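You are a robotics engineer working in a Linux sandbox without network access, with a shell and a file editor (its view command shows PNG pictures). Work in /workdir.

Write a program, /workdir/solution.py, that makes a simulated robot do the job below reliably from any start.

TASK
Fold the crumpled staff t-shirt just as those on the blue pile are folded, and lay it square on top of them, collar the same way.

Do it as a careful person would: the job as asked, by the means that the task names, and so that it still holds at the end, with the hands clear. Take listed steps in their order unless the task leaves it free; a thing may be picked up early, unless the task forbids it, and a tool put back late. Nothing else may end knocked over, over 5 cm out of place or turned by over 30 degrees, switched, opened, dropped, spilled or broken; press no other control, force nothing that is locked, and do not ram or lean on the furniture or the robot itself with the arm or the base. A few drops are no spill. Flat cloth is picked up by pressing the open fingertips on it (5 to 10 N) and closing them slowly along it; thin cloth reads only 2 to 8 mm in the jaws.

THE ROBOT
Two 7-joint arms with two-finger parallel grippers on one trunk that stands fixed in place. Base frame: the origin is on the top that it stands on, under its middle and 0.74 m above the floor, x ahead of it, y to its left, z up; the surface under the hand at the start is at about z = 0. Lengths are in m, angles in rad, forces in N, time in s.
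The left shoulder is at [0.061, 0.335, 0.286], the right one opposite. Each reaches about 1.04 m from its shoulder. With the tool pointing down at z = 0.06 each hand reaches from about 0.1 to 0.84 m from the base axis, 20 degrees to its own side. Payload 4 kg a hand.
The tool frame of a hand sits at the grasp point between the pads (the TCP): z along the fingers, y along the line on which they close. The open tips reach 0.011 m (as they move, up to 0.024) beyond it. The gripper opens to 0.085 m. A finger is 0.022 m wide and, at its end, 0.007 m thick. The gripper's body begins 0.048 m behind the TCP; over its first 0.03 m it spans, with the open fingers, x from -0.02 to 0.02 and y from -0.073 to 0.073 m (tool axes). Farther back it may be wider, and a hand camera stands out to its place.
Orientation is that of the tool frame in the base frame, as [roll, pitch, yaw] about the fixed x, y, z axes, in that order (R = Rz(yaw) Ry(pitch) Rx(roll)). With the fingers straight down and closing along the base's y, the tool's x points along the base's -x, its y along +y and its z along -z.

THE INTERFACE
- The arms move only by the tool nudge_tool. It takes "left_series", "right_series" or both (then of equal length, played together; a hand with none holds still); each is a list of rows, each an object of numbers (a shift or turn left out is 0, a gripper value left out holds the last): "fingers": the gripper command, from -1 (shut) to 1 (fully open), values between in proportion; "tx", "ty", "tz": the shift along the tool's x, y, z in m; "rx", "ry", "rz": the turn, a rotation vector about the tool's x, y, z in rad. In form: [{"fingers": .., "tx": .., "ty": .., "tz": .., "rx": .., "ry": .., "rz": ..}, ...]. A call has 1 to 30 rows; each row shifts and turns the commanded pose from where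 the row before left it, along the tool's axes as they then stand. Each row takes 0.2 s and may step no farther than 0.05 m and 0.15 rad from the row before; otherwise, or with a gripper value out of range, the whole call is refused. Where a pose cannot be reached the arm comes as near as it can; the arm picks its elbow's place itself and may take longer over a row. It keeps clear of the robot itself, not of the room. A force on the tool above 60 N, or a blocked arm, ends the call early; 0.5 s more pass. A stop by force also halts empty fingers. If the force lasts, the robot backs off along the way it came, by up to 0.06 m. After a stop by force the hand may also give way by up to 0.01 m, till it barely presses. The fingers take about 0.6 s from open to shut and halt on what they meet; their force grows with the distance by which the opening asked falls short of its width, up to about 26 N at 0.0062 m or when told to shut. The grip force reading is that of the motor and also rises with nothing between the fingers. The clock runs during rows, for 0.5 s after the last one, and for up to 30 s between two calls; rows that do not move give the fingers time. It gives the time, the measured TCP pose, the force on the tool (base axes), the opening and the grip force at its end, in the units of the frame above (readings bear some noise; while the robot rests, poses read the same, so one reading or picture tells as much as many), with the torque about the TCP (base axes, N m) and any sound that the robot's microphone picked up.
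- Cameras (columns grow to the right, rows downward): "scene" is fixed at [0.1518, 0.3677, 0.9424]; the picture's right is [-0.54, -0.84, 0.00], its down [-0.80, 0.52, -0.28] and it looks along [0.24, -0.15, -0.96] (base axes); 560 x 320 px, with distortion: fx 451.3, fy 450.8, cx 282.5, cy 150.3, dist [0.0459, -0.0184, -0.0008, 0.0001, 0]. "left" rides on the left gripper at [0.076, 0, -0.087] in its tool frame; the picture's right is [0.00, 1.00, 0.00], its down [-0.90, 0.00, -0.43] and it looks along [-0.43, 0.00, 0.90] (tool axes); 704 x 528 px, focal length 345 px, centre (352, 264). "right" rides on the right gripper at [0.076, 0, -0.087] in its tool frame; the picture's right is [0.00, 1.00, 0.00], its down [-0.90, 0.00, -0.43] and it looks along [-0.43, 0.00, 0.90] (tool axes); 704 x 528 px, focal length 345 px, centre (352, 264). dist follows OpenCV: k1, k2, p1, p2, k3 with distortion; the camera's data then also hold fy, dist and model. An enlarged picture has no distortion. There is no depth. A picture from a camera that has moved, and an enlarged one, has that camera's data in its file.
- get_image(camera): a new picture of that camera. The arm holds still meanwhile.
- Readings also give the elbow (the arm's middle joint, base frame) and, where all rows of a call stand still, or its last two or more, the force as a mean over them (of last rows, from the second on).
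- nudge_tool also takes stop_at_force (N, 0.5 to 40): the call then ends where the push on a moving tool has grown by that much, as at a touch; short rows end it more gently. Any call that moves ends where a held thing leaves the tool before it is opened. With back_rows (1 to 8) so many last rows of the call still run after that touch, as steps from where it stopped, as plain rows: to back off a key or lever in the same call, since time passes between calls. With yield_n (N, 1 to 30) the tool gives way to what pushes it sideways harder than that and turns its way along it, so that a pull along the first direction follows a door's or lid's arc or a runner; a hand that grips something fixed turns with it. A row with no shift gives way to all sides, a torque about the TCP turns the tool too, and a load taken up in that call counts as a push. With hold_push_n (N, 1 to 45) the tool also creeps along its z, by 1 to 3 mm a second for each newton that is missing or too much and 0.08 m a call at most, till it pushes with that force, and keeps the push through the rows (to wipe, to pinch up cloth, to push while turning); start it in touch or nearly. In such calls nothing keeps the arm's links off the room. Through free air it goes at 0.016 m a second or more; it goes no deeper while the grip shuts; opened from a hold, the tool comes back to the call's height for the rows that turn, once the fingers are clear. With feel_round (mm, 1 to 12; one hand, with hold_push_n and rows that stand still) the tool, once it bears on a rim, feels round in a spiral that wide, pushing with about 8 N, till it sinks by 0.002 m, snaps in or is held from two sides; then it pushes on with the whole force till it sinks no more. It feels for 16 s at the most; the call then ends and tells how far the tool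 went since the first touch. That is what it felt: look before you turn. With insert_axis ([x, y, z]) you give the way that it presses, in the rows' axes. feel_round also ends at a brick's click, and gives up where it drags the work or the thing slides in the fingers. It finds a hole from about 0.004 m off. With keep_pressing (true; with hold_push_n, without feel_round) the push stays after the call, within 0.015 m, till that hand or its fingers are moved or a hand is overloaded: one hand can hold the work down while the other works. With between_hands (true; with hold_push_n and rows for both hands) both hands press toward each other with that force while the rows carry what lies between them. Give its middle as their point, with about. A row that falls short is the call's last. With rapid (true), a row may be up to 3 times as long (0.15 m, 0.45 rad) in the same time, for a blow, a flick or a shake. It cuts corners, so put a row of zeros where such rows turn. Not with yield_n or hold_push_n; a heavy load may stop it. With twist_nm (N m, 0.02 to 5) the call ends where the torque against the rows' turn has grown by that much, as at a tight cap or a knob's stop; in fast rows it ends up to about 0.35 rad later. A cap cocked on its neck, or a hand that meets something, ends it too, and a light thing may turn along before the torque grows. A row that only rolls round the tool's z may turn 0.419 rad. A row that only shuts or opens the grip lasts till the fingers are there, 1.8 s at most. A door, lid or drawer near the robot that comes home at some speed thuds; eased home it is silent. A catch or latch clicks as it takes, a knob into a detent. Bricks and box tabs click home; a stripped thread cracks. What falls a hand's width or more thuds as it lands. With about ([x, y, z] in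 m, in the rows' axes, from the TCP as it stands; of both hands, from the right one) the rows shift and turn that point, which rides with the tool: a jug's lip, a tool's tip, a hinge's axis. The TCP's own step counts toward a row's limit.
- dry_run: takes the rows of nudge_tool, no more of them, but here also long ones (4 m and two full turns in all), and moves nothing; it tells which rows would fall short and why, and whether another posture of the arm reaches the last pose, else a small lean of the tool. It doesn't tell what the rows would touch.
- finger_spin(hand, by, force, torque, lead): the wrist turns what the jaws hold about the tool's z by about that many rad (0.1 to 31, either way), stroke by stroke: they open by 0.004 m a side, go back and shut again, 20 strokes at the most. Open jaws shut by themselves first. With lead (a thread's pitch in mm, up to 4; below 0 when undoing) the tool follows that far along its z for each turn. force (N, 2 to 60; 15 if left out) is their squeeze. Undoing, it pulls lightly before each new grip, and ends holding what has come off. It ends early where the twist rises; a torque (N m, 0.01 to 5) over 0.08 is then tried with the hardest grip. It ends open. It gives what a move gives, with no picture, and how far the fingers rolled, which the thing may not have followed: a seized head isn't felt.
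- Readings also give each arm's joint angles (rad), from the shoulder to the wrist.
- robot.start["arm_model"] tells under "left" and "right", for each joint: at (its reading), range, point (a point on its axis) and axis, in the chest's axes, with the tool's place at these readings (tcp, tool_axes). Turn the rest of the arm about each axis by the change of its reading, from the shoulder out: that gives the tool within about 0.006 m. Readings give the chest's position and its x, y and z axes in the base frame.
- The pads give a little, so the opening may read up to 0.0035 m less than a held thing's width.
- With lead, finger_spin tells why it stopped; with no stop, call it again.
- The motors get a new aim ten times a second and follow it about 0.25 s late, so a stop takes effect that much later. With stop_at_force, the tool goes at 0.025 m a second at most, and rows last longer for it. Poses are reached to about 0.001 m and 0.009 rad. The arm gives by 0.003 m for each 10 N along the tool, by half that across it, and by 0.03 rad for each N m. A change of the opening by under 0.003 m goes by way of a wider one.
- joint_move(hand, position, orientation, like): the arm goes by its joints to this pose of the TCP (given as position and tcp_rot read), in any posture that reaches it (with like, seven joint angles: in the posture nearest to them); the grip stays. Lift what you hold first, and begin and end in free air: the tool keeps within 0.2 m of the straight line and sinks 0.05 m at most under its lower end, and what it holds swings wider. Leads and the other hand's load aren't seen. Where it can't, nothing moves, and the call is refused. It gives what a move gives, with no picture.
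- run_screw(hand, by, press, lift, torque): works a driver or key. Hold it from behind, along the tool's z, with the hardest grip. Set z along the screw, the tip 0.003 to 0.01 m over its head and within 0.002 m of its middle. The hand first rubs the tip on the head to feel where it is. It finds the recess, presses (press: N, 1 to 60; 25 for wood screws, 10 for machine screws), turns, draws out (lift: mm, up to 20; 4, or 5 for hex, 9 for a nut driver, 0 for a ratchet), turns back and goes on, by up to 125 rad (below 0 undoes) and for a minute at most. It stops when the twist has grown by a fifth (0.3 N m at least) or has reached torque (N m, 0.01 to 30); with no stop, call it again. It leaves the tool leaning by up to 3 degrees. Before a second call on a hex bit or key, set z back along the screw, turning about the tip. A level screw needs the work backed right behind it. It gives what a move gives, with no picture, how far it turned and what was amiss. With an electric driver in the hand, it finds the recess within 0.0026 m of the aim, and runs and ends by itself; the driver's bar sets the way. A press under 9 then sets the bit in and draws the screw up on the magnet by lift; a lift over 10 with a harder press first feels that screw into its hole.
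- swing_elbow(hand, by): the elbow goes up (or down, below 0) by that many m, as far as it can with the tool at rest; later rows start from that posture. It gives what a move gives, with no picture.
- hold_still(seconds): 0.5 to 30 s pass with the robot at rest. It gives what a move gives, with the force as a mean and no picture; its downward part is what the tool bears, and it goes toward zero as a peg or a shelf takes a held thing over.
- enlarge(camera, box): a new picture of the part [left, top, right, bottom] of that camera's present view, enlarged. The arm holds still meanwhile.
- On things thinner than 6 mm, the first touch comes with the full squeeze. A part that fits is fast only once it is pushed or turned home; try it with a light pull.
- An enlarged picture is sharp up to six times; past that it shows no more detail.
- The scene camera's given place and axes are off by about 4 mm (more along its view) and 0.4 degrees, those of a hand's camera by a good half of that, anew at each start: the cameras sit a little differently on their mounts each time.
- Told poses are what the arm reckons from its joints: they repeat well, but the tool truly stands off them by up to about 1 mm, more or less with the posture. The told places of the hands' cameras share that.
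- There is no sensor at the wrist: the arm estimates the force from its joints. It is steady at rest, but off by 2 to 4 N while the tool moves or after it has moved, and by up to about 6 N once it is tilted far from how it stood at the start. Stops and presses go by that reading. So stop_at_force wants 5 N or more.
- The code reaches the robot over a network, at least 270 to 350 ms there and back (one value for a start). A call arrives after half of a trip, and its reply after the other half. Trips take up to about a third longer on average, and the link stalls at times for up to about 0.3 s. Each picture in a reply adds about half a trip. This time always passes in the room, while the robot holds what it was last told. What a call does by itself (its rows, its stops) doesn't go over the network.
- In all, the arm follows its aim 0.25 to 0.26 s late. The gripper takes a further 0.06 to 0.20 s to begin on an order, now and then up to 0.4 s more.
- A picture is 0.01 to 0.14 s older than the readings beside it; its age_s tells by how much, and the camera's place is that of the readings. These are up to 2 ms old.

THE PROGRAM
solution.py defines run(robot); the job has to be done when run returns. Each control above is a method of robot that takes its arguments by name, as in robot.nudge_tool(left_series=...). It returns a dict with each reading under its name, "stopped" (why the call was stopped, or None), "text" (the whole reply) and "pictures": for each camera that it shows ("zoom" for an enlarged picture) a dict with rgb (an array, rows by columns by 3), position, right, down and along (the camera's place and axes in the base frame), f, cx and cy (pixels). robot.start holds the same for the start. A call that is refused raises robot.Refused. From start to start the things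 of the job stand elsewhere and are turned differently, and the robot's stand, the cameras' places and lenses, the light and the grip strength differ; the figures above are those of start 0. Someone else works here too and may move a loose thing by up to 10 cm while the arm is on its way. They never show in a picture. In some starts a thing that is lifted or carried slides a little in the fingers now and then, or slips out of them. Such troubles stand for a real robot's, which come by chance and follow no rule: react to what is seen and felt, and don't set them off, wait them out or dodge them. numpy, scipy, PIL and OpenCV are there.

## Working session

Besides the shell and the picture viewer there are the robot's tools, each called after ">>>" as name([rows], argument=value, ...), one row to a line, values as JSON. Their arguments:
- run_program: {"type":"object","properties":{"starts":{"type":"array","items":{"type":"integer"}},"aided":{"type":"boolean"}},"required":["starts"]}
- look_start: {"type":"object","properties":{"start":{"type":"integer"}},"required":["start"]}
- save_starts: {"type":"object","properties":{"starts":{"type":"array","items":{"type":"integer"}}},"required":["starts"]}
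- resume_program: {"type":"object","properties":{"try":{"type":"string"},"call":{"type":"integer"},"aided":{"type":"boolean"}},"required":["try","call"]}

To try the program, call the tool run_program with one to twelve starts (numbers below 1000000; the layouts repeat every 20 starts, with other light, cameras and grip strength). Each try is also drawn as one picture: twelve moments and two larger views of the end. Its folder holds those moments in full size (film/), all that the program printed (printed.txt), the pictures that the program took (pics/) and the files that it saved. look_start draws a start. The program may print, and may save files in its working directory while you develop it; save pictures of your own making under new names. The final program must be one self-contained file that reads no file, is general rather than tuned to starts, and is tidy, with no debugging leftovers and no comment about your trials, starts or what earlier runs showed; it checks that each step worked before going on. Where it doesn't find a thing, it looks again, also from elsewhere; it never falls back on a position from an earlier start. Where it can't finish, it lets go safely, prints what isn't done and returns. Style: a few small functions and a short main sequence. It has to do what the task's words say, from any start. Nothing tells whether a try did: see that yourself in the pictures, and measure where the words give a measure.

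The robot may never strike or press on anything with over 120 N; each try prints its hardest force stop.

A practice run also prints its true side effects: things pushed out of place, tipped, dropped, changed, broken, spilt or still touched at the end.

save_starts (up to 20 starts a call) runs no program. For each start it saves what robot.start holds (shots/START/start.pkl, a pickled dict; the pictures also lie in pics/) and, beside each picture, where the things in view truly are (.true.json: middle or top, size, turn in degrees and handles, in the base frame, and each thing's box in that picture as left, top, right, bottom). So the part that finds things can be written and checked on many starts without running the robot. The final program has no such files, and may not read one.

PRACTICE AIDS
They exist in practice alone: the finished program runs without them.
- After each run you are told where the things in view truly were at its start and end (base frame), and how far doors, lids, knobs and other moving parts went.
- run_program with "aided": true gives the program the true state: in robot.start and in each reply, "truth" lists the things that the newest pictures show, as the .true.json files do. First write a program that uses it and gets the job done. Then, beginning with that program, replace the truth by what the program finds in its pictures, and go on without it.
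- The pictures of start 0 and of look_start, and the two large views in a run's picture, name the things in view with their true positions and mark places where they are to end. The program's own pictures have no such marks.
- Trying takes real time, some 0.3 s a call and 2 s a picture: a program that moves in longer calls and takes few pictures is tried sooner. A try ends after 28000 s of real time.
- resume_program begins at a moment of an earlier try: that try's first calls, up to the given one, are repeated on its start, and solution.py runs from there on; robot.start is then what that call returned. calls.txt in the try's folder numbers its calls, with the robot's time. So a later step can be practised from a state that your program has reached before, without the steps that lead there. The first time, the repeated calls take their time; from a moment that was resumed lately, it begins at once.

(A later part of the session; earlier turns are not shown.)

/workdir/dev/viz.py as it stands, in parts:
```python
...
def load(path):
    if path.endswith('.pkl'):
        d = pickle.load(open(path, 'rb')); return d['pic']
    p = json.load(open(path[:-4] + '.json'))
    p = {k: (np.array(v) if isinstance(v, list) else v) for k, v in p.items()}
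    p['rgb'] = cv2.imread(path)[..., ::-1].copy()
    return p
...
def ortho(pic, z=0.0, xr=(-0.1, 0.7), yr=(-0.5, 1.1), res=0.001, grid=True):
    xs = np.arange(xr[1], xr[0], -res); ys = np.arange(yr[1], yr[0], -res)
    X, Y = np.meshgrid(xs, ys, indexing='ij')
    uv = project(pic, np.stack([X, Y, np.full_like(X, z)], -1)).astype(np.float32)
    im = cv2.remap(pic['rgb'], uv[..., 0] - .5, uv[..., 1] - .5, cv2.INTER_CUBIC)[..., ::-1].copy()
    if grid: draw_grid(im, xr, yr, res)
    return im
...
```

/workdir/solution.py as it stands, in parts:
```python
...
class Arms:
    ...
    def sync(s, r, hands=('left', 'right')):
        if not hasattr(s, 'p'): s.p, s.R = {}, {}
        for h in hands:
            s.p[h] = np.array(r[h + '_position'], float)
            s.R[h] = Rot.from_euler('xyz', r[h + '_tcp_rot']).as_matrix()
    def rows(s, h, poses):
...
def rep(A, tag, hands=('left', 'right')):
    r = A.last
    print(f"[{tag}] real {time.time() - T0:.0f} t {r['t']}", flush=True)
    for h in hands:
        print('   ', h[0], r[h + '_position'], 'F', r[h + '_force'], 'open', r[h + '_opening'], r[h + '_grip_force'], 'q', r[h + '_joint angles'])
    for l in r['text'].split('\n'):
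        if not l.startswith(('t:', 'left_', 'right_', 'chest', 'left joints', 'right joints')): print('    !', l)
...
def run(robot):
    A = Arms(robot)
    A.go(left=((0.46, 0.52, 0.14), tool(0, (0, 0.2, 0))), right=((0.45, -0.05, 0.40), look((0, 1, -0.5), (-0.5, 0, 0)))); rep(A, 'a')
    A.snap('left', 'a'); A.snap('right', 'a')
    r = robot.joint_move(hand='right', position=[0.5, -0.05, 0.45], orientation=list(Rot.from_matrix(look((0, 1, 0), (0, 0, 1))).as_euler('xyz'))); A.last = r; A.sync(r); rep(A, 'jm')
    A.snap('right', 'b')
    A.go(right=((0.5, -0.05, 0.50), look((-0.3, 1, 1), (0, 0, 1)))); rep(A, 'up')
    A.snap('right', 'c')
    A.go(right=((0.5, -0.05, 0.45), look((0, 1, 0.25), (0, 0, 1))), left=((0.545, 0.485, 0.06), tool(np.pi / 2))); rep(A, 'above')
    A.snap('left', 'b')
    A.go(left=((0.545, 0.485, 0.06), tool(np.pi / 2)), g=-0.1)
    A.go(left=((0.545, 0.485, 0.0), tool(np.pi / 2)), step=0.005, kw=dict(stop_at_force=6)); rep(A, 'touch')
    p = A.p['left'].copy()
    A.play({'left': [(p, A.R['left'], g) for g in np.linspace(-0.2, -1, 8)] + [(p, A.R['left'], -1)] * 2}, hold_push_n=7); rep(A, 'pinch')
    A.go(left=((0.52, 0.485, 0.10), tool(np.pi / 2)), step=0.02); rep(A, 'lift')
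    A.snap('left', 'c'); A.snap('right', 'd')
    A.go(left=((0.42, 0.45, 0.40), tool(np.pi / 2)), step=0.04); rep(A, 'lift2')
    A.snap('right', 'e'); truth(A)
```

View /workdir/dev/o.png

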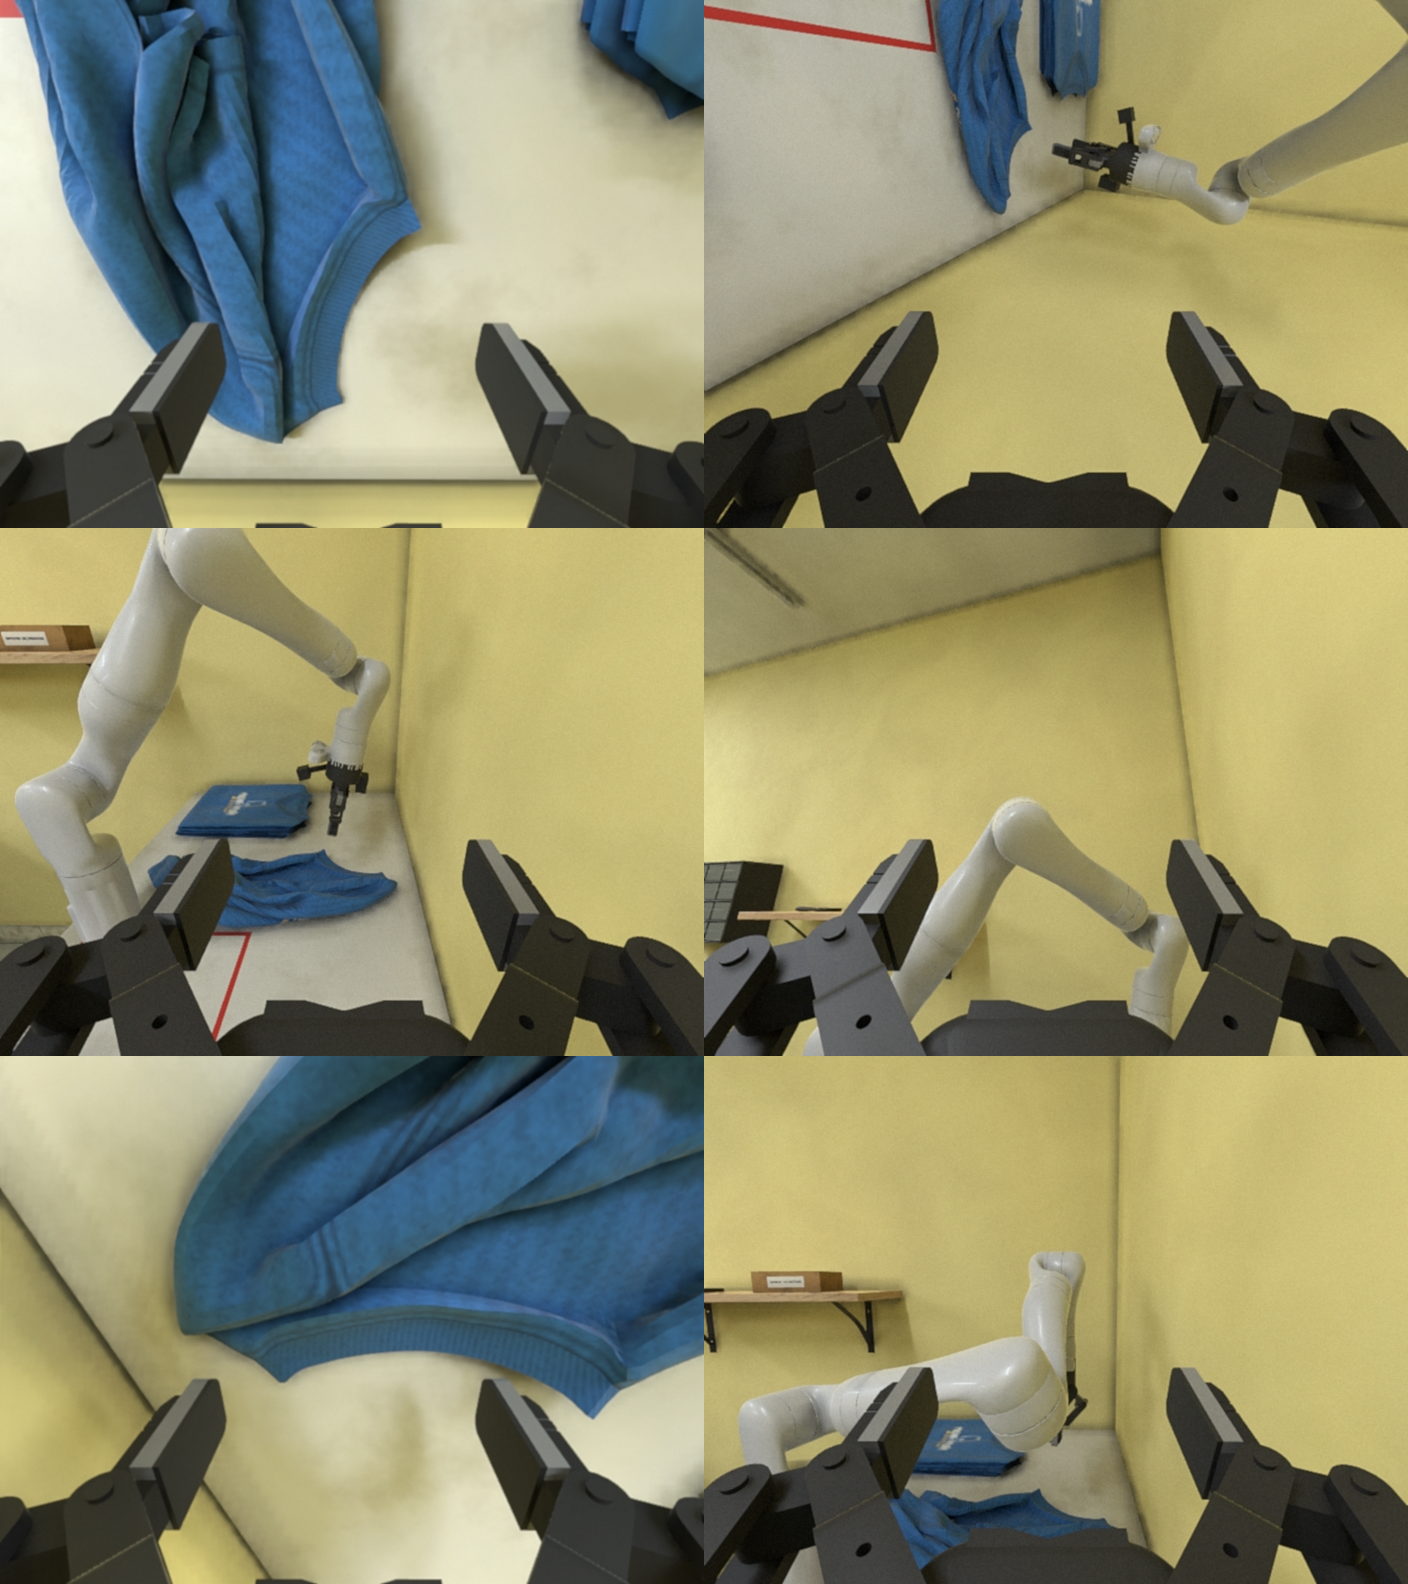

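```bash
cd /workdir/dev; which gcc g++ cc clang tcc rustc go; python3 -c "import numba" ; python3 -c "import mujoco"; python3 -c "import matplotlib"; python3 --version; ls $(python3 -c "import numpy,os;print(os.path.dirname(os.path.dirname(numpy.__file__)))")
cat > kin.py <<'EOF'
import numpy as np, pickle
from scipy.spatial.transform import Rotation as Rot
S = pickle.load(open('/workdir/shots/0/start.pkl', 'rb'))
M = S['arm_model']; CH = np.array(S['chest position'])
def rod(a, t):
    K = np.array([[0, -a[2], a[1]], [a[2], 0, -a[0]], [-a[1], a[0], 0]])
    return np.eye(3) + np.sin(t) * K + (1 - np.cos(t)) * K @ K
def fk(h, q):
    m = M[h]; R = np.eye(3); t = np.zeros(3); pts = []; axs = []
    for p, a, q0, qi in zip(m['point'], m['axis'], m['at'], q):
        p = np.array(p) + CH; a = np.array(a) / np.linalg.norm(a)
        pts.append(R @ p + t); axs.append(R @ a)
        Q = rod(a, qi - q0)
        t = R @ (p - Q @ p) + t; R = R @ Q
    return R @ (np.array(m['tcp']) + CH) + t, R @ np.array(m['tool_axes']).T, np.array(pts), np.array(axs)
def ik(h, p, R, q, iters=60, pref=None):
    q = np.array(q, float); lim = np.array(M[h]['range'])
    for _ in range(iters):
        P, Q, pts, axs = fk(h, q)
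        e = np.r_[p - P, 0.3 * Rot.from_matrix(R @ Q.T).as_rotvec()]
        if np.linalg.norm(e) < 2e-4: break
        J = np.vstack([np.cross(axs, P - pts).T, 0.3 * axs.T])
        free = np.ones(7)
        for _ in range(3):
            Jf = J * free
            dq = Jf.T @ np.linalg.solve(Jf @ Jf.T + 1e-4 * np.eye(6), e)
            bad = ((q + dq < lim[:, 0]) | (q + dq > lim[:, 1])) & (free > 0)
            if not bad.any(): break
            free[bad] = 0
        q = np.clip(q + dq * min(1, 0.3 / (np.abs(dq).max() + 1e-9)), lim[:, 0], lim[:, 1])
    return q, np.linalg.norm(e)
def look(z, x_hint):
    z = np.array(z, float) / np.linalg.norm(z)
    x = np.array(x_hint, float); x -= z * (x @ z); x /= np.linalg.norm(x)
    return np.column_stack([x, np.cross(z, x), z])
if __name__ == '__main__':
    print(fk('left', [0.065, 0.712, 0.768, 1.6, -0.391, 1.192, -2.349])[:2])
    print(fk('right', [-0.627, 0.681, -0.88, 1.756, -1.234, 1.166, 2.197])[:2])
    print(fk('left', np.zeros(7))); print(fk('right', np.zeros(7)))
EOF
python3 kin.py; head -30 ../runs/004_start0/printed.txt
```

```text
Python 3.13.15
OpenGL
PIL
__pycache__
absl
absl_py-2.2.2.dist-info
etils
etils-1.12.0.dist-info
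fsspec
fsspec-2024.12.0.dist-info
glfw
glfw-2.10.0.dist-info
importlib_resources
importlib_resources-6.4.4.dist-info
mujoco
mujoco-3.10.0.dist-info
mujoco.libs
numpy
numpy-2.3.5.dist-info
numpy.libs
pillow-12.3.0.dist-info
pillow.libs
pyopengl-3.1.10.dist-info
scipy
scipy-1.16.1.dist-info
scipy.libs
typing_extensions-4.15.0.dist-info
typing_extensions.py
zipp
zipp-3.21.0.dist-info
(array([0.46005097, 0.52026535, 0.14041628]), array([[-0.9808657 ,  0.00235953, -0.19468003],
       [ 0.00290587,  0.99999393, -0.00253569],
       [ 0.19467346, -0.00305217, -0.98086632]]))
(array([ 0.49947637, -0.04999866,  0.4502627 ]), array([[-1.96517707e-03,  9.99999317e-01, -2.96449851e-03],
       [ 2.14923666e-04,  2.96238333e-03,  1.00000153e+00],
       [ 1.00000062e+00,  1.95943783e-03, -2.25249620e-04]]))
(array([0.05985452, 0.32862337, 1.33047882]), array([[-1.00000183e+00,  2.14792677e-04, -1.63792586e-04],
       [-2.12092902e-04, -1.00000135e+00,  1.94032308e-06],
       [-1.64842024e-04,  7.15505191e-07,  1.00000273e+00]]), array([[0.0599    , 0.3299    , 0.1575    ],
       [0.05994402, 0.33528498, 0.2858    ],
       [0.05988899, 0.34164878, 0.49620779],
       [0.05985741, 0.33534871, 0.70660503],
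       [0.05981867, 0.32896629, 0.91502222],
       [0.05984661, 0.32878966, 1.02097795],
       [0.05983339, 0.32861005, 1.18847836]]), array([[ 0.00000000e+00,  0.00000000e+00, -1.00000000e+00],
       [ 3.00347346e-05,  1.00000000e+00,  0.00000000e+00],
       [-6.93226620e-05,  9.87227678e-06,  9.99999998e-01],
       [-6.44120878e-05,  9.99999998e-01, -2.88773044e-05],
       [-1.04145889e-04,  2.14907126e-05,  9.99999994e-01],
       [-1.85004570e-04,  9.99999983e-01, -1.10404399e-05],
       [-1.63792136e-04,  1.94031776e-06,  9.99999987e-01]]))
(array([ 0.05985225, -0.32880378,  1.3304022 ]), array([[-1.00000256e+00, -1.40040865e-04, -8.51485850e-06],
       [ 1.45141801e-04, -1.00000561e+00, -1.04455706e-04],
       [-1.29996422e-05, -1.07006849e-04,  1.00000594e+00]]), array([[ 0.0599    , -0.3301    ,  0.1575    ],
       [ 0.05993047, -0.33549065,  0.2858    ],
       [ 0.0598964 , -0.34187335,  0.49623156],
       [ 0.05994491, -0.33550871,  0.70655649],
       [ 0.05986166, -0.32909849,  0.91496679],
       [ 0.05990525, -0.32892669,  1.02090035],
       [ 0.05989507, -0.32881518,  1.18830151]]), array([[ 0.00000000e+00,  0.00000000e+00,  1.00000000e+00],
       [ 2.59122721e-05,  1.00000000e+00,  0.00000000e+00],
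       [-4.79138057e-05, -1.87074183e-05, -9.99999999e-01],
       [ 9.30308860e-05,  9.99999996e-01, -1.89234381e-06],
       [ 1.62835108e-05,  2.08155874e-05, -1.00000000e+00],
       [ 5.08459034e-05,  9.99999998e-01,  3.87259844e-05],
       [ 8.51480788e-06,  1.04455085e-04, -9.99999995e-01]]))
[a] real 5 t 3.6
    l [0.4596, 0.5208, 0.1396] F [0.2, -0.2, 0.4] open 0.0853 0.0 q [0.063, 0.716, 0.766, 1.597, -0.391, 1.196, -2.349]
    r [0.4508, -0.0505, 0.4004] F [-0.6, -1.8, 0.8] open 0.0853 0.1 q [-0.846, 0.689, -1.408, 1.772, -0.464, 0.808, 3.06]
<frozen runpy>:88: UserWarning: Gimbal lock detected. Setting third angle to zero since it is not possible to uniquely determine all angles.
[jm] real 13 t 8.1
    l [0.4597, 0.5204, 0.14] F [0.4, 0.2, 0.5] open 0.0853 0.0 q [0.065, 0.712, 0.768, 1.6, -0.391, 1.192, -2.349]
    r [0.4999, -0.0501, 0.4499] F [0.6, -3.0, 0.0] open 0.0853 0.0 q [-0.627, 0.681, -0.88, 1.756, -1.234, 1.166, 2.197]
[up] real 19 t 10.8
    l [0.4597, 0.5204, 0.14] F [0.2, 0.6, -0.1] open 0.0853 0.0 q [0.065, 0.712, 0.768, 1.6, -0.391, 1.192, -2.349]
    r [0.5004, -0.0498, 0.5007] F [0.2, -2.9, 0.4] open 0.0853 0.0 q [-0.422, 1.229, -1.052, 1.611, -1.356, 1.491, 2.409]
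[above] real 26 t 14.8
    l [0.5278, 0.4919, 0.0758] F [0.1, -0.5, -0.4] open 0.0853 0.1 q [0.33, 1.525, 1.874, 1.628, -1.475, 1.902, -3.065]
    r [0.4995, -0.0505, 0.457] F [-0.8, -2.5, 1.2] open 0.0853 0.0 q [-0.6, 0.941, -0.949, 1.803, -1.361, 1.244, 2.456]
    ! left hand out of reach, approached as far as the arm can: row 10 (row 10: joint 7 at its end (1 is at the shoulder); short by 0.005 m and 0.07 rad)
[touch] real 32 t 17.8
    l [0.5278, 0.4922, 0.0753] F [0.2, -1.4, -0.6] open 0.0384 0.0 q [0.307, 1.599, 1.969, 1.628, -1.543, 2.002, -3.061]
    r [0.4999, -0.0507, 0.457] F [-0.4, -1.3, 1.5] open 0.0853 0.1 q [-0.6, 0.939, -0.949, 1.801, -1.36, 1.244, 2.454]
    ! left hand out of reach, approached as far as the arm can: row 1 (row 1: joint 7 at its end (1 is at the shoulder); short by 0.004 m and 0.017 rad)
[pinch] real 59 t 21.7
    l [0.526, 0.4911, 0.0332] F [0.0, 0.0, 0.0] open 0.0 20.8 q [0.323, 1.651, 1.897, 1.66, -1.593, 1.937, -3.067]
    r [0.4999, -0.0507, 0.457] F [0.0, -1.8, 0.9] open 0.0853 0.1 q [-0.6, 0.941, -0.949, 1.801, -1.36, 1.244, 2.454]
[lift] real 75 t 22.7
    l [0.5259, 0.4923, 0.0328] F [-0.3, -0.7, -0.7] open 0.0 21.5 q [0.339, 1.587, 1.812, 1.66, -1.534, 1.847, -3.061]
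    r [0.4999, -0.0507, 0.457] F [-0.4, -2.0, 0.4] open 0.0853 0.0 q [-0.6, 0.941, -0.949, 1.801, -1.36, 1.244, 2.454]
    ! left hand out of reach, approached as far as the arm can: row 1 (row 1: joint 7 at its end (1 is at the shoulder); short by 0.017 m and 0.087 rad)
[lift2] real 110 t 25.6
    l [0.4738, 0.4725, 0.2069] F [0.9, -0.2, -1.1] open 0.0 20.4 q [0.374, 1.33, 2.091, 1.696, -1.216, 2.051, -3.06]
    r [0.5, -0.0507, 0.457] F [0.2, -2.9, 0.7] open 0.0853 0.1 q [-0.599, 0.941, -0.949, 1.799, -1.36, 1.244, 2.454]
    ! left hand out of reach, approached as far as the arm can: row 5 (row 5: joint 6, 7 at its end (1 is at the shoulder); short by 0.01 m and 0.017 rad)
    truth {'own_corners': [[0.177, 0.532, 0.002], [0.161, 0.4, 0.001], [0.17, 0.547, 0.025], [0.369, 0.436, 0.027]], 'neck': [0.493, 0.522, 0.003], 'top_z': 0.081, 'lies_open': 0.27}which: no gcc in (/usr/local/sbin:/usr/local/bin:/usr/sbin:/usr/bin:/sbin:/bin)
which: no g++ in (/usr/local/sbin:/usr/local/bin:/usr/sbin:/usr/bin:/sbin:/bin)
which: no cc in (/usr/local/sbin:/usr/local/bin:/usr/sbin:/usr/bin:/sbin:/bin)
which: no clang in (/usr/local/sbin:/usr/local/bin:/usr/sbin:/usr/bin:/sbin:/bin)
which: no tcc in (/usr/local/sbin:/usr/local/bin:/usr/sbin:/usr/bin:/sbin:/bin)
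which: no rustc in (/usr/local/sbin:/usr/local/bin:/usr/sbin:/usr/bin:/sbin:/bin)
which: no go in (/usr/local/sbin:/usr/local/bin:/usr/sbin:/usr/bin:/sbin:/bin)
Traceback (most recent call last):
  File "<string>", line 1, in <module>
    import numba
ModuleNotFoundError: No module named 'numba'
Traceback (most recent call last):
  File "<string>", line 1, in <module>
    import matplotlib
ModuleNotFoundError: No module named 'matplotlib'
```

```bash
cd /workdir/dev; python3 -c "
from viz import *
a=ortho(load('../runs/003_start0/p_d_left.pkl'),z=0.02,xr=(0.0,0.65),yr=(0.28,0.62),res=0.0006)
b=ortho(load('../runs/004_start0/p_a_left.pkl'),z=0.02,xr=(0.0,0.65),yr=(0.28,0.62),res=0.0006)
cv2.imwrite('o.png',np.hstack([a,b]))
"
```

```text
(no output)
```

View /workdir/dev/o.png

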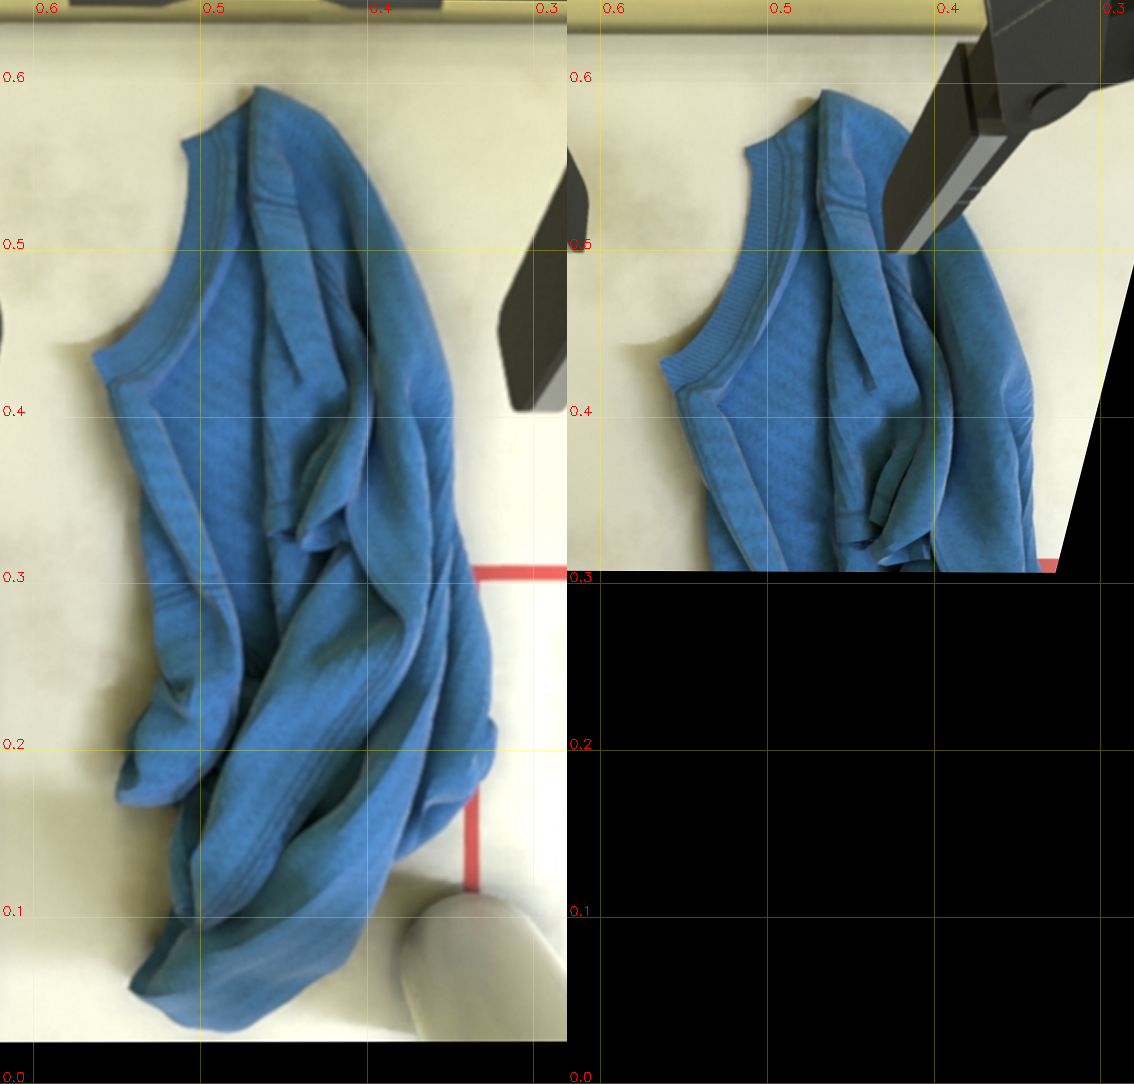

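>>> save_starts(starts=[20,40,60,80,100,120,140,160,180,200,220])

```text
shots/20: start.pkl, pics/000_scene.true.json, pics/000_right.true.json, pics/000_left.true.json
shots/40: start.pkl, pics/000_scene.true.json, pics/000_right.true.json, pics/000_left.true.json
shots/60: start.pkl, pics/000_scene.true.json, pics/000_right.true.json, pics/000_left.true.json
shots/80: start.pkl, pics/000_scene.true.json, pics/000_right.true.json, pics/000_left.true.json
shots/100: start.pkl, pics/000_scene.true.json, pics/000_right.true.json, pics/000_left.true.json
shots/120: start.pkl, pics/000_scene.true.json, pics/000_right.true.json, pics/000_left.true.json
shots/140: start.pkl, pics/000_scene.true.json, pics/000_right.true.json, pics/000_left.true.json
shots/160: start.pkl, pics/000_scene.true.json, pics/000_right.true.json, pics/000_left.true.json
shots/180: start.pkl, pics/000_scene.true.json, pics/000_right.true.json, pics/000_left.true.json
shots/200: start.pkl, pics/000_scene.true.json, pics/000_right.true.json, pics/000_left.true.json
shots/220: start.pkl, pics/000_scene.true.json, pics/000_right.true.json, pics/000_left.true.json
```

```bash
cd /workdir; python3 -c "
import json,pickle,numpy as np
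for i in range(0,240,20):
    t=json.load(open(f'shots/{i}/pics/000_left.true.json'))['things'][0]
    s=pickle.load(open(f'shots/{i}/start.pkl','rb'))
    print(i,t['centre'],t['neck'],s['left_position'],s['right_position'],s['pictures']['scene']['position'])
"
```

```text
0 [0.281, 0.432, 0.022] [0.492, 0.52, 0.002] [0.423, 0.4923, 0.3254] [0.376, 0.0016, 0.325] [0.1518 0.3677 0.9424]
20 [0.281, 0.432, 0.022] [0.492, 0.52, 0.002] [0.3978, 0.5116, 0.3269] [0.3713, 0.0615, 0.2629] [0.1866 0.1295 0.9205]
40 [0.281, 0.432, 0.022] [0.492, 0.52, 0.002] [0.4262, 0.6094, 0.2605] [0.3743, 0.0377, 0.3065] [0.1708 0.2489 0.9657]
60 [0.281, 0.432, 0.022] [0.492, 0.52, 0.002] [0.4159, 0.6272, 0.3031] [0.3763, 0.0114, 0.3198] [0.1618 0.1862 0.9849]
80 [0.281, 0.432, 0.022] [0.492, 0.52, 0.002] [0.4914, 0.5098, 0.2761] [0.3745, 0.0385, 0.3609] [0.2412 0.0094 0.9057]
100 [0.281, 0.432, 0.022] [0.492, 0.52, 0.002] [0.4129, 0.4939, 0.3452] [0.3719, 0.058, 0.2782] [0.32   0.1893 0.9403]
120 [0.281, 0.432, 0.022] [0.492, 0.52, 0.002] [0.3783, 0.4845, 0.3119] [0.3766, 0.008, 0.3026] [0.4553 0.166  0.9079]
140 [0.281, 0.432, 0.022] [0.492, 0.52, 0.002] [0.4233, 0.4874, 0.3085] [0.376, 0.0112, 0.2668] [-0.069   0.3718  1.2384]
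160 [0.281, 0.432, 0.022] [0.492, 0.52, 0.002] [0.4356, 0.518, 0.3415] [0.3716, 0.0626, 0.3185] [0.4779 0.3366 0.93  ]
180 [0.281, 0.432, 0.022] [0.492, 0.52, 0.002] [0.3418, 0.5255, 0.3617] [0.3722, 0.0539, 0.3114] [0.1194 0.1179 0.918 ]
200 [0.281, 0.432, 0.022] [0.492, 0.52, 0.002] [0.4117, 0.6301, 0.2905] [0.376, 0.0063, 0.282] [0.1135 0.2363 0.9836]
220 [0.281, 0.432, 0.022] [0.492, 0.52, 0.002] [0.3866, 0.4698, 0.3137] [0.3725, 0.0534, 0.3153] [0.0758 0.1328 0.889 ]
```

```bash
cd /workdir/dev; cat > mock.py <<'EOF'
"""Kinematic stand-in for the robot: checks rows, reach and clearances."""
import sys, pickle, numpy as np, os, copy
sys.path.insert(0, '/workdir/dev')
from scipy.spatial.transform import Rotation as Rot
import kin
def seg(a, b, n=8): return a + np.linspace(0, 1, n)[:, None] * (b - a)
def spheres(h, q):
    P, R, pts, _ = kin.fk(h, q)
    out = [(seg(pts[0] * [1, 1, 0], pts[1], 6), .05, 'base'), (seg(pts[1], pts[3]), .052, 'upper'), (seg(pts[3], pts[5]), .045, 'fore'),
           (seg(pts[5], P - R[:, 2] * .09), .042, 'wrist'), ((P + R @ [.076, 0, -.087])[None], .025, 'cam'), ((P + R @ [.06, 0, -.16])[None], .035, 'vis'),
           ((P + R @ [-.045, 0, -.11])[None], .022, 'plug'), (seg(P - R[:, 2] * .06, P - R[:, 2] * .03, 2), .02, 'finger')]
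    return out
class Refused(Exception): pass
class Mock:
    Refused = Refused
    def __init__(s, start=0):
        s.start = pickle.load(open(f'/workdir/shots/{start}/start.pkl', 'rb'))
        s.q = {h: np.array(s.start[h + '_joint angles']) for h in ('left', 'right')}
        s.g = dict(left=1., right=1.); s.t = 0; s.calls = 0; s.verbose = False
    def reply(s, text=''):
        r = dict(stopped=None, text=text, t=round(s.t, 1), pictures={})
        for h in s.q:
            P, R, pts, _ = kin.fk(h, s.q[h])
            r[h + '_position'] = P.round(4).tolist(); r[h + '_tcp_rot'] = Rot.from_matrix(R).as_euler('xyz').round(4).tolist()
            r[h + '_force'] = [0, 0, 0]; r[h + '_opening'] = max(0.004, (s.g[h] + 1) * 0.0425); r[h + '_grip_force'] = 0
            r[h + '_joint angles'] = s.q[h].round(2).tolist(); r[h + '_elbow'] = pts[3].round(3).tolist()
        return r
    def check(s, warn):
        S = {h: spheres(h, s.q[h]) for h in s.q}
        for h in S:
            for p, r, name in S[h]:
                for k, d in (('wallx', .645 - p[:, 0].max() - r), ('wally', .945 - p[:, 1].max() - r), ('table', p[:, 2].min() - r if name not in ('base', 'finger') else 1)):
                    if d < 0.01: warn[f'{h} {name} {k}'] = min(warn.get(f'{h} {name} {k}', 1), round(d, 3))
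        for p, r, n in S['left']:
            for p2, r2, n2 in S['right']:
                d = np.linalg.norm(p[:, None] - p2[None], axis=2).min() - r - r2
                if d < 0.02: warn[f'L{n}-R{n2}'] = min(warn.get(f'L{n}-R{n2}', 1), round(d, 3))
    def solve(s, h, p, R):
        q = s.q[h].copy(); lim = np.array(kin.M[h]['range'])
        m = 0.3; push = np.clip(lim[:, 0] + m - q, 0, None) - np.clip(q - lim[:, 1] + m, 0, None)
        P, Q, pts, axs = kin.fk(h, q); J = np.vstack([np.cross(axs, P - pts).T, axs.T]); n = np.linalg.svd(J)[2][-1]
        up = np.r_[np.cross(axs[:3], pts[3] - pts[:3])[:, 2], np.zeros(4)]
        q = q + n * np.clip(n @ (push + 0.5 * up), -.1, .1)
        return kin.ik(h, p, R, q)
    def nudge_tool(s, left_series=None, right_series=None, rapid=False, **kw):
        ser = {h: v for h, v in (('left', left_series), ('right', right_series)) if v}
        n = len(next(iter(ser.values()))); assert all(len(v) == n for v in ser.values()) and 1 <= n <= 30, n
        pose = {h: kin.fk(h, s.q[h])[:2] for h in ser}; warn = {}; s.calls += 1
        for i in range(n):
            for h in ser:
                row = ser[h][i]; p, R = pose[h]
                t = np.array([row.get(k, 0) for k in ('tx', 'ty', 'tz')]); w = np.array([row.get(k, 0) for k in ('rx', 'ry', 'rz')])
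                k = 3 if rapid else 1
                if np.linalg.norm(t) > .05 * k or (np.linalg.norm(w) > .15 * k and not (np.linalg.norm(w[:2]) < 1e-6 and abs(w[2]) < .419)): raise Refused(f'row too long {h} {i} {t} {w}')
                if 'fingers' in row: assert -1 <= row['fingers'] <= 1; s.g[h] = row['fingers']
                pose[h] = p, R = p + R @ t, R @ Rot.from_rotvec(w).as_matrix()
                s.q[h], e = s.solve(h, p, R)
                if e > .003: warn[f'{h} SHORT'] = max(warn.get(f'{h} SHORT', 0), round(e, 3))
            s.check(warn)
        s.t += n * .2 + .85
        if warn: print('   WARN call', s.calls, {k: float(v) for k, v in warn.items()})
        return s.reply()
    def joint_move(s, hand, position, orientation, like=None):
        R = Rot.from_euler('xyz', orientation).as_matrix(); best = None; ref = np.array(like if like is not None else s.q[hand])
        for k in range(20):
            q, e = kin.ik(hand, np.array(position), R, ref + (k > 0) * np.random.randn(7) * .7)
            if e < .002 and (best is None or np.abs(q - ref).sum() < np.abs(best - ref).sum()): best = q
        if best is None: raise Refused('joint_move')
        s.q[hand] = best; s.t += 3; s.calls += 1
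        return s.reply()
    def hold_still(s, seconds): s.t += seconds; s.calls += 1; return s.reply()
    def swing_elbow(s, hand, by): s.calls += 1; return s.reply()
    def get_image(s, camera):
        r = s.reply(); r['pictures'] = {camera: s.start['pictures'][camera]}; s.t += .5; s.calls += 1; return r
if __name__ == '__main__':
    os.makedirs('/tmp/mock', exist_ok=True); os.chdir('/tmp/mock')
    import warnings; warnings.simplefilter('ignore')
    src = open('/workdir/solution.py').read()
    for st in sys.argv[1:]:
        print('=== start', st); ns = {}; exec(src, ns); m = Mock(int(st)); ns['run'](m); print('sim time', round(m.t))
EOF
cat > lib.py <<'EOF'
import numpy as np, cv2, pickle, time
from scipy.spatial.transform import Rotation as Rot

DOWN = np.diag([-1.0, 1.0, -1.0])
rad = np.radians

def tool(cam=0.0, tilt=0.0, toward=None):
    """Tool with its camera on the side of compass angle cam (deg), its tips tilted by tilt toward `toward`."""
    a = rad(cam if toward is None else toward)
    return Rot.from_rotvec(rad(tilt) * np.array([np.sin(a), -np.cos(a), 0])).as_matrix() @ Rot.from_euler('z', rad(cam) + np.pi).as_matrix() @ DOWN

class Arms:
    def __init__(s, robot):
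        s.robot = robot
        s.last = robot.start
        s.n = 0
        s.p, s.R = {}, {}
        s.sync(robot.start)
    def sync(s, r, hands=('left', 'right')):
        s.last = r
        for h in hands:
            s.p[h] = np.array(r[h + '_position'], float)
            s.R[h] = Rot.from_euler('xyz', r[h + '_tcp_rot']).as_matrix()
    def rows(s, h, poses):
        p, R, out = s.p[h], s.R[h], []
        for q, Q, g in poses:
            t = R.T @ (q - p); w = Rot.from_matrix(R.T @ Q).as_rotvec()
            row = dict(zip(('tx','ty','tz','rx','ry','rz'), map(float, (*t, *w))))
            if g is not None: row['fingers'] = float(g)
            out.append(row); p, R = q, Q
        return out
    def play(s, paths, **kw):
        n = len(next(iter(paths.values())))
        for i in range(0, n, 30):
            args = {h + '_series': s.rows(h, P[i:i + 30]) for h, P in paths.items()}
            r = s.robot.nudge_tool(**args, **kw)
            s.sync(r, paths)
            if r['stopped']:
                print('stopped', r['stopped']); break
        return r
    def via(s, step=0.045, turn=0.14, g=None, kw={}, **goals):
        """goals: per hand a list of (position, rotation[, grip]) waypoints."""
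        paths = {h: [] for h in goals}; cur = {h: (s.p[h], s.R[h]) for h in goals}
        for i in range(len(next(iter(goals.values())))):
            n = 1
            for h in goals:
                p, R = goals[h][i][:2]
                n = max(n, np.linalg.norm(np.array(p) - cur[h][0]) / step, Rot.from_matrix(R @ cur[h][1].T).magnitude() / turn)
            n = int(np.ceil(n))
            for h in goals:
                p, R = goals[h][i][:2]; p = np.array(p, float); p0, R0 = cur[h]
                gg = goals[h][i][2] if len(goals[h][i]) > 2 else g
                w = Rot.from_matrix(R @ R0.T).as_rotvec()
                paths[h] += [(p0 + (p - p0) * k / n, Rot.from_rotvec(w * k / n).as_matrix() @ R0, gg) for k in range(1, n + 1)]
                cur[h] = p, R
        return s.play(paths, **kw)
    def go(s, step=0.045, turn=0.14, g=None, kw={}, **goals):
        return s.via(step, turn, g, kw, **{h: [v] for h, v in goals.items()})
    def shift(s, d, hands, **kw):
        return s.go(**{h: (s.p[h] + d, s.R[h]) for h in hands}, **kw)
    def fingers(s, hands, values, **kw):
        return s.play({h: [(s.p[h], s.R[h], g) for g in values] for h in hands}, **kw)
    def snap(s, cam, name=None):
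        r = s.robot.get_image(camera=cam)
        pic = r['pictures'][cam]
        s.n += 1
        pickle.dump(dict(pic=pic, truth=r.get('truth')), open(f'p_{name or s.n}_{cam}.pkl', 'wb'))
        return pic

T0 = time.time()
def rep(A, tag, hands=('left', 'right')):
    r = A.last
    print(f"[{tag}] real {time.time() - T0:.0f} t {r['t']}", flush=True)
    for h in hands:
        print('   ', h[0], r[h + '_position'], 'F', r[h + '_force'], 'open', r[h + '_opening'], r[h + '_grip_force'], 'q', np.round(r[h + '_joint angles'], 2).tolist())
    for l in r['text'].split('\n'):
        if l and not l.startswith(('t:', 'left_', 'right_', 'chest', 'left joints', 'right joints')): print('    !', l)
def truth(A, r=None):
    for t in (r or A.last).get('truth') or []:
        if 'neck' in t: print('    truth', {k: t[k] for k in ('own_corners', 'neck', 'top_z', 'lies_open')})
STARTS = {0: .423, 20: .3978, 40: .4262, 60: .4159, 80: .4914, 100: .4129, 120: .3783, 140: .4233, 160: .4356, 180: .3418, 200: .4117, 220: .3866}
def variant(robot):
    return min(STARTS, key=lambda k: abs(STARTS[k] - robot.start['left_position'][0])) // 20
EOF
cat > e3.py <<'EOF'
def pinch(A, opening=0.0, **goals):
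    A.go(**{h: (np.array([*p[:2], 0.07]), R) for h, (p, R) in goals.items()}, g=opening)
    A.go(**{h: (np.array([*p[:2], 0.035]), R) for h, (p, R) in goals.items()}, g=opening); rep(A, 'near', goals)
    for h, (p, R) in goals.items():
        A.go(**{h: (np.array([*p[:2], 0.005]), R)}, step=0.005, kw=dict(stop_at_force=7)); rep(A, 'touch', [h])
    A.fingers(goals, list(np.linspace(opening - 0.15, -1, 6)) + [-1], hold_push_n=7); rep(A, 'pinch', goals)

def run(robot):
    A = Arms(robot); v = variant(robot)
    A.via(left=[((0.44, 0.5, 0.3), tool(90)), ((0.45, 0.48, 0.25), tool(20, 20, 10))], right=[((0.42, 0, 0.35), tool(90)), ((0.45, -0.1, 0.45), tool(80, 75))]); rep(A, 'ready')
    if v == 0:
        pinch(A, left=((0.572, 0.462), tool(10, 20)))
        A.via(left=[((0.56, 0.45, 0.08), tool(10, 20)), ((0.55, 0.05, 0.06), tool(-40, 20, 0)), ((0.55, 0.03, 0.025), tool(-40, 20, 0))], step=0.035); rep(A, 'drag')
    if v == 1:
        pinch(A, left=((0.52, 0.455), tool(10, 10)))
        A.via(left=[((0.52, 0.45, 0.12), tool(10, 20)), ((0.55, 0.05, 0.08), tool(-40, 20, 0)), ((0.55, 0.0, 0.025), tool(-40, 20, 0))], step=0.035); rep(A, 'drag')
    if v == 2:
        pinch(A, left=((0.49, 0.50), tool(-10, 0)))
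        A.via(left=[((0.49, 0.5, 0.12), tool(-10, 20)), ((0.45, 0.45, 0.45), tool(-10, 45)), ((0.48, 0.45, 0.80), tool(-10, 80))]); rep(A, 'up')
        A.snap('right', 'hang'); truth(A)
        A.via(left=[((0.48, 0.45, 0.65), tool(-10, 70)), ((0.48, 0.05, 0.25), tool(-40, 30)), ((0.48, 0.03, 0.025), tool(-40, 20))]); rep(A, 'lay')
    A.snap('right', 'held')
    A.fingers(['left'], [-0.6, -0.2, 0.2, 0.2])
    A.via(left=[(A.p['left'] + [0, 0, .1], A.R['left']), ((0.48, 0.3, 0.55), tool(0, 30), 1)]); rep(A, 'view')
    A.snap('left', 'top'); truth(A)
EOF
cat lib.py e3.py > ../solution.py; python3 mock.py 0 20 40 | cut -c1-200
```

```text
=== start 0
[ready] real 0 t 5.2
    l [0.4496, 0.4802, 0.25] F [0, 0, 0] open 0.085 0 q [-0.15, 0.1, 0.31, 2.02, -0.2, 0.7, 0.24]
    r [0.45, -0.1003, 0.4501] F [0, 0, 0] open 0.085 0 q [0.23, 0.19, 0.5, 1.96, -1.38, 1.55, 2.15]
   WARN call 2 {'left cam wallx': 0.007}
   WARN call 3 {'left cam wallx': 0.007}
[near] real 0 t 8.2
    l [0.572, 0.462, 0.035] F [0, 0, 0] open 0.0425 0 q [-0.24, 0.71, 0.05, 1.94, -0.43, 0.15, 0.51]
   WARN call 4 {'left cam wallx': 0.007}
[touch] real 0 t 10.2
    l [0.572, 0.4619, 0.005] F [0, 0, 0] open 0.0425 0 q [-0.28, 0.78, -0.01, 1.94, -0.43, 0.07, 0.53]
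   WARN call 5 {'left cam wallx': 0.007}
[pinch] real 0 t 12.5
    l [0.572, 0.4619, 0.005] F [0, 0, 0] open 0.004 0 q [-0.28, 0.78, -0.01, 1.94, -0.43, 0.07, 0.53]
[drag] real 0 t 16.7
    l [0.55, 0.03, 0.025] F [0, 0, 0] open 0.004 0 q [0.9, 0.84, 0.38, 1.72, -0.19, 0.34, 0.19]
    r [0.45, -0.1003, 0.4501] F [0, 0, 0] open 0.085 0 q [0.23, 0.19, 0.5, 1.96, -1.38, 1.55, 2.15]
[view] real 0 t 22.7
    l [0.48, 0.3, 0.55] F [0, 0, 0] open 0.085 0 q [0.96, -0.11, 0.72, 1.29, 0.19, 1.43, -0.2]
    r [0.45, -0.1003, 0.4501] F [0, 0, 0] open 0.085 0 q [0.23, 0.19, 0.5, 1.96, -1.38, 1.55, 2.15]
sim time 23
=== start 20
[ready] real 0 t 5.2
    l [0.4499, 0.48, 0.2502] F [0, 0, 0] open 0.085 0 q [-0.38, 0.11, 0.06, 2.01, -0.15, 0.69, 0.19]
    r [0.4499, -0.0997, 0.4499] F [0, 0, 0] open 0.085 0 q [0.23, 0.19, 0.49, 1.96, -1.38, 1.55, 2.15]
[near] real 0 t 8.2
    l [0.52, 0.455, 0.035] F [0, 0, 0] open 0.0425 0 q [-0.26, 0.68, 0.02, 1.93, -0.1, 0.35, 0.19]
[touch] real 0 t 10.2
    l [0.52, 0.455, 0.0051] F [0, 0, 0] open 0.0425 0 q [-0.27, 0.75, 0.01, 1.94, -0.1, 0.28, 0.2]
[pinch] real 0 t 12.5
    l [0.52, 0.455, 0.0051] F [0, 0, 0] open 0.004 0 q [-0.27, 0.75, 0.01, 1.94, -0.1, 0.28, 0.2]
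[drag] real 0 t 17.1
    l [0.55, -0.0, 0.025] F [0, 0, 0] open 0.004 0 q [0.84, 0.85, 0.22, 1.65, 0.16, 0.4, -0.16]
    r [0.4499, -0.0997, 0.4499] F [0, 0, 0] open 0.085 0 q [0.23, 0.19, 0.49, 1.96, -1.38, 1.55, 2.15]
[view] real 0 t 23.1
    l [0.48, 0.3, 0.55] F [0, 0, 0] open 0.085 0 q [0.6, -0.08, 0.43, 1.28, 0.12, 1.42, -0.15]
    r [0.4499, -0.0997, 0.4499] F [0, 0, 0] open 0.085 0 q [0.23, 0.19, 0.49, 1.96, -1.38, 1.55, 2.15]
sim time 24
=== start 40
[ready] real 0 t 5.2
    l [0.4496, 0.4802, 0.2499] F [0, 0, 0] open 0.085 0 q [-0.74, 0.13, -0.33, 2.0, -0.06, 0.69, 0.1]
    r [0.4498, -0.1001, 0.4502] F [0, 0, 0] open 0.085 0 q [0.24, 0.2, 0.51, 1.96, -1.38, 1.55, 2.15]
[near] real 0 t 8.2
    l [0.49, 0.5, 0.035] F [0, 0, 0] open 0.0425 0 q [-0.54, 0.75, -0.25, 1.79, 0.28, 0.64, 0.3]
[touch] real 0 t 10.2
    l [0.49, 0.5, 0.005] F [0, 0, 0] open 0.0425 0 q [-0.51, 0.8, -0.2, 1.8, 0.27, 0.57, 0.32]
[pinch] real 0 t 12.5
    l [0.49, 0.5, 0.005] F [0, 0, 0] open 0.004 0 q [-0.49, 0.8, -0.18, 1.8, 0.24, 0.56, 0.34]
[up] real 0 t 17.1
    l [0.48, 0.45, 0.8] F [0, 0, 0] open 0.004 0 q [-1.71, -0.17, -0.51, 1.21, -1.4, 1.45, 1.02]
    r [0.4498, -0.1001, 0.4502] F [0, 0, 0] open 0.085 0 q [0.24, 0.2, 0.51, 1.96, -1.38, 1.55, 2.15]
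[lay] real 0 t 23.1
    l [0.48, 0.03, 0.025] F [0, 0, 0] open 0.004 0 q [-2.0, -0.93, -2.22, 1.96, -1.53, 0.72, 1.44]
    r [0.4498, -0.1001, 0.4502] F [0, 0, 0] open 0.085 0 q [0.24, 0.2, 0.51, 1.96, -1.38, 1.55, 2.15]
[view] real 0 t 29.1
    l [0.4799, 0.3, 0.5501] F [0, 0, 0] open 0.085 0 q [-1.21, -0.11, -1.09, 1.25, -0.15, 1.42, 0.08]
    r [0.4498, -0.1001, 0.4502] F [0, 0, 0] open 0.085 0 q [0.24, 0.2, 0.51, 1.96, -1.38, 1.55, 2.15]
sim time 30
```

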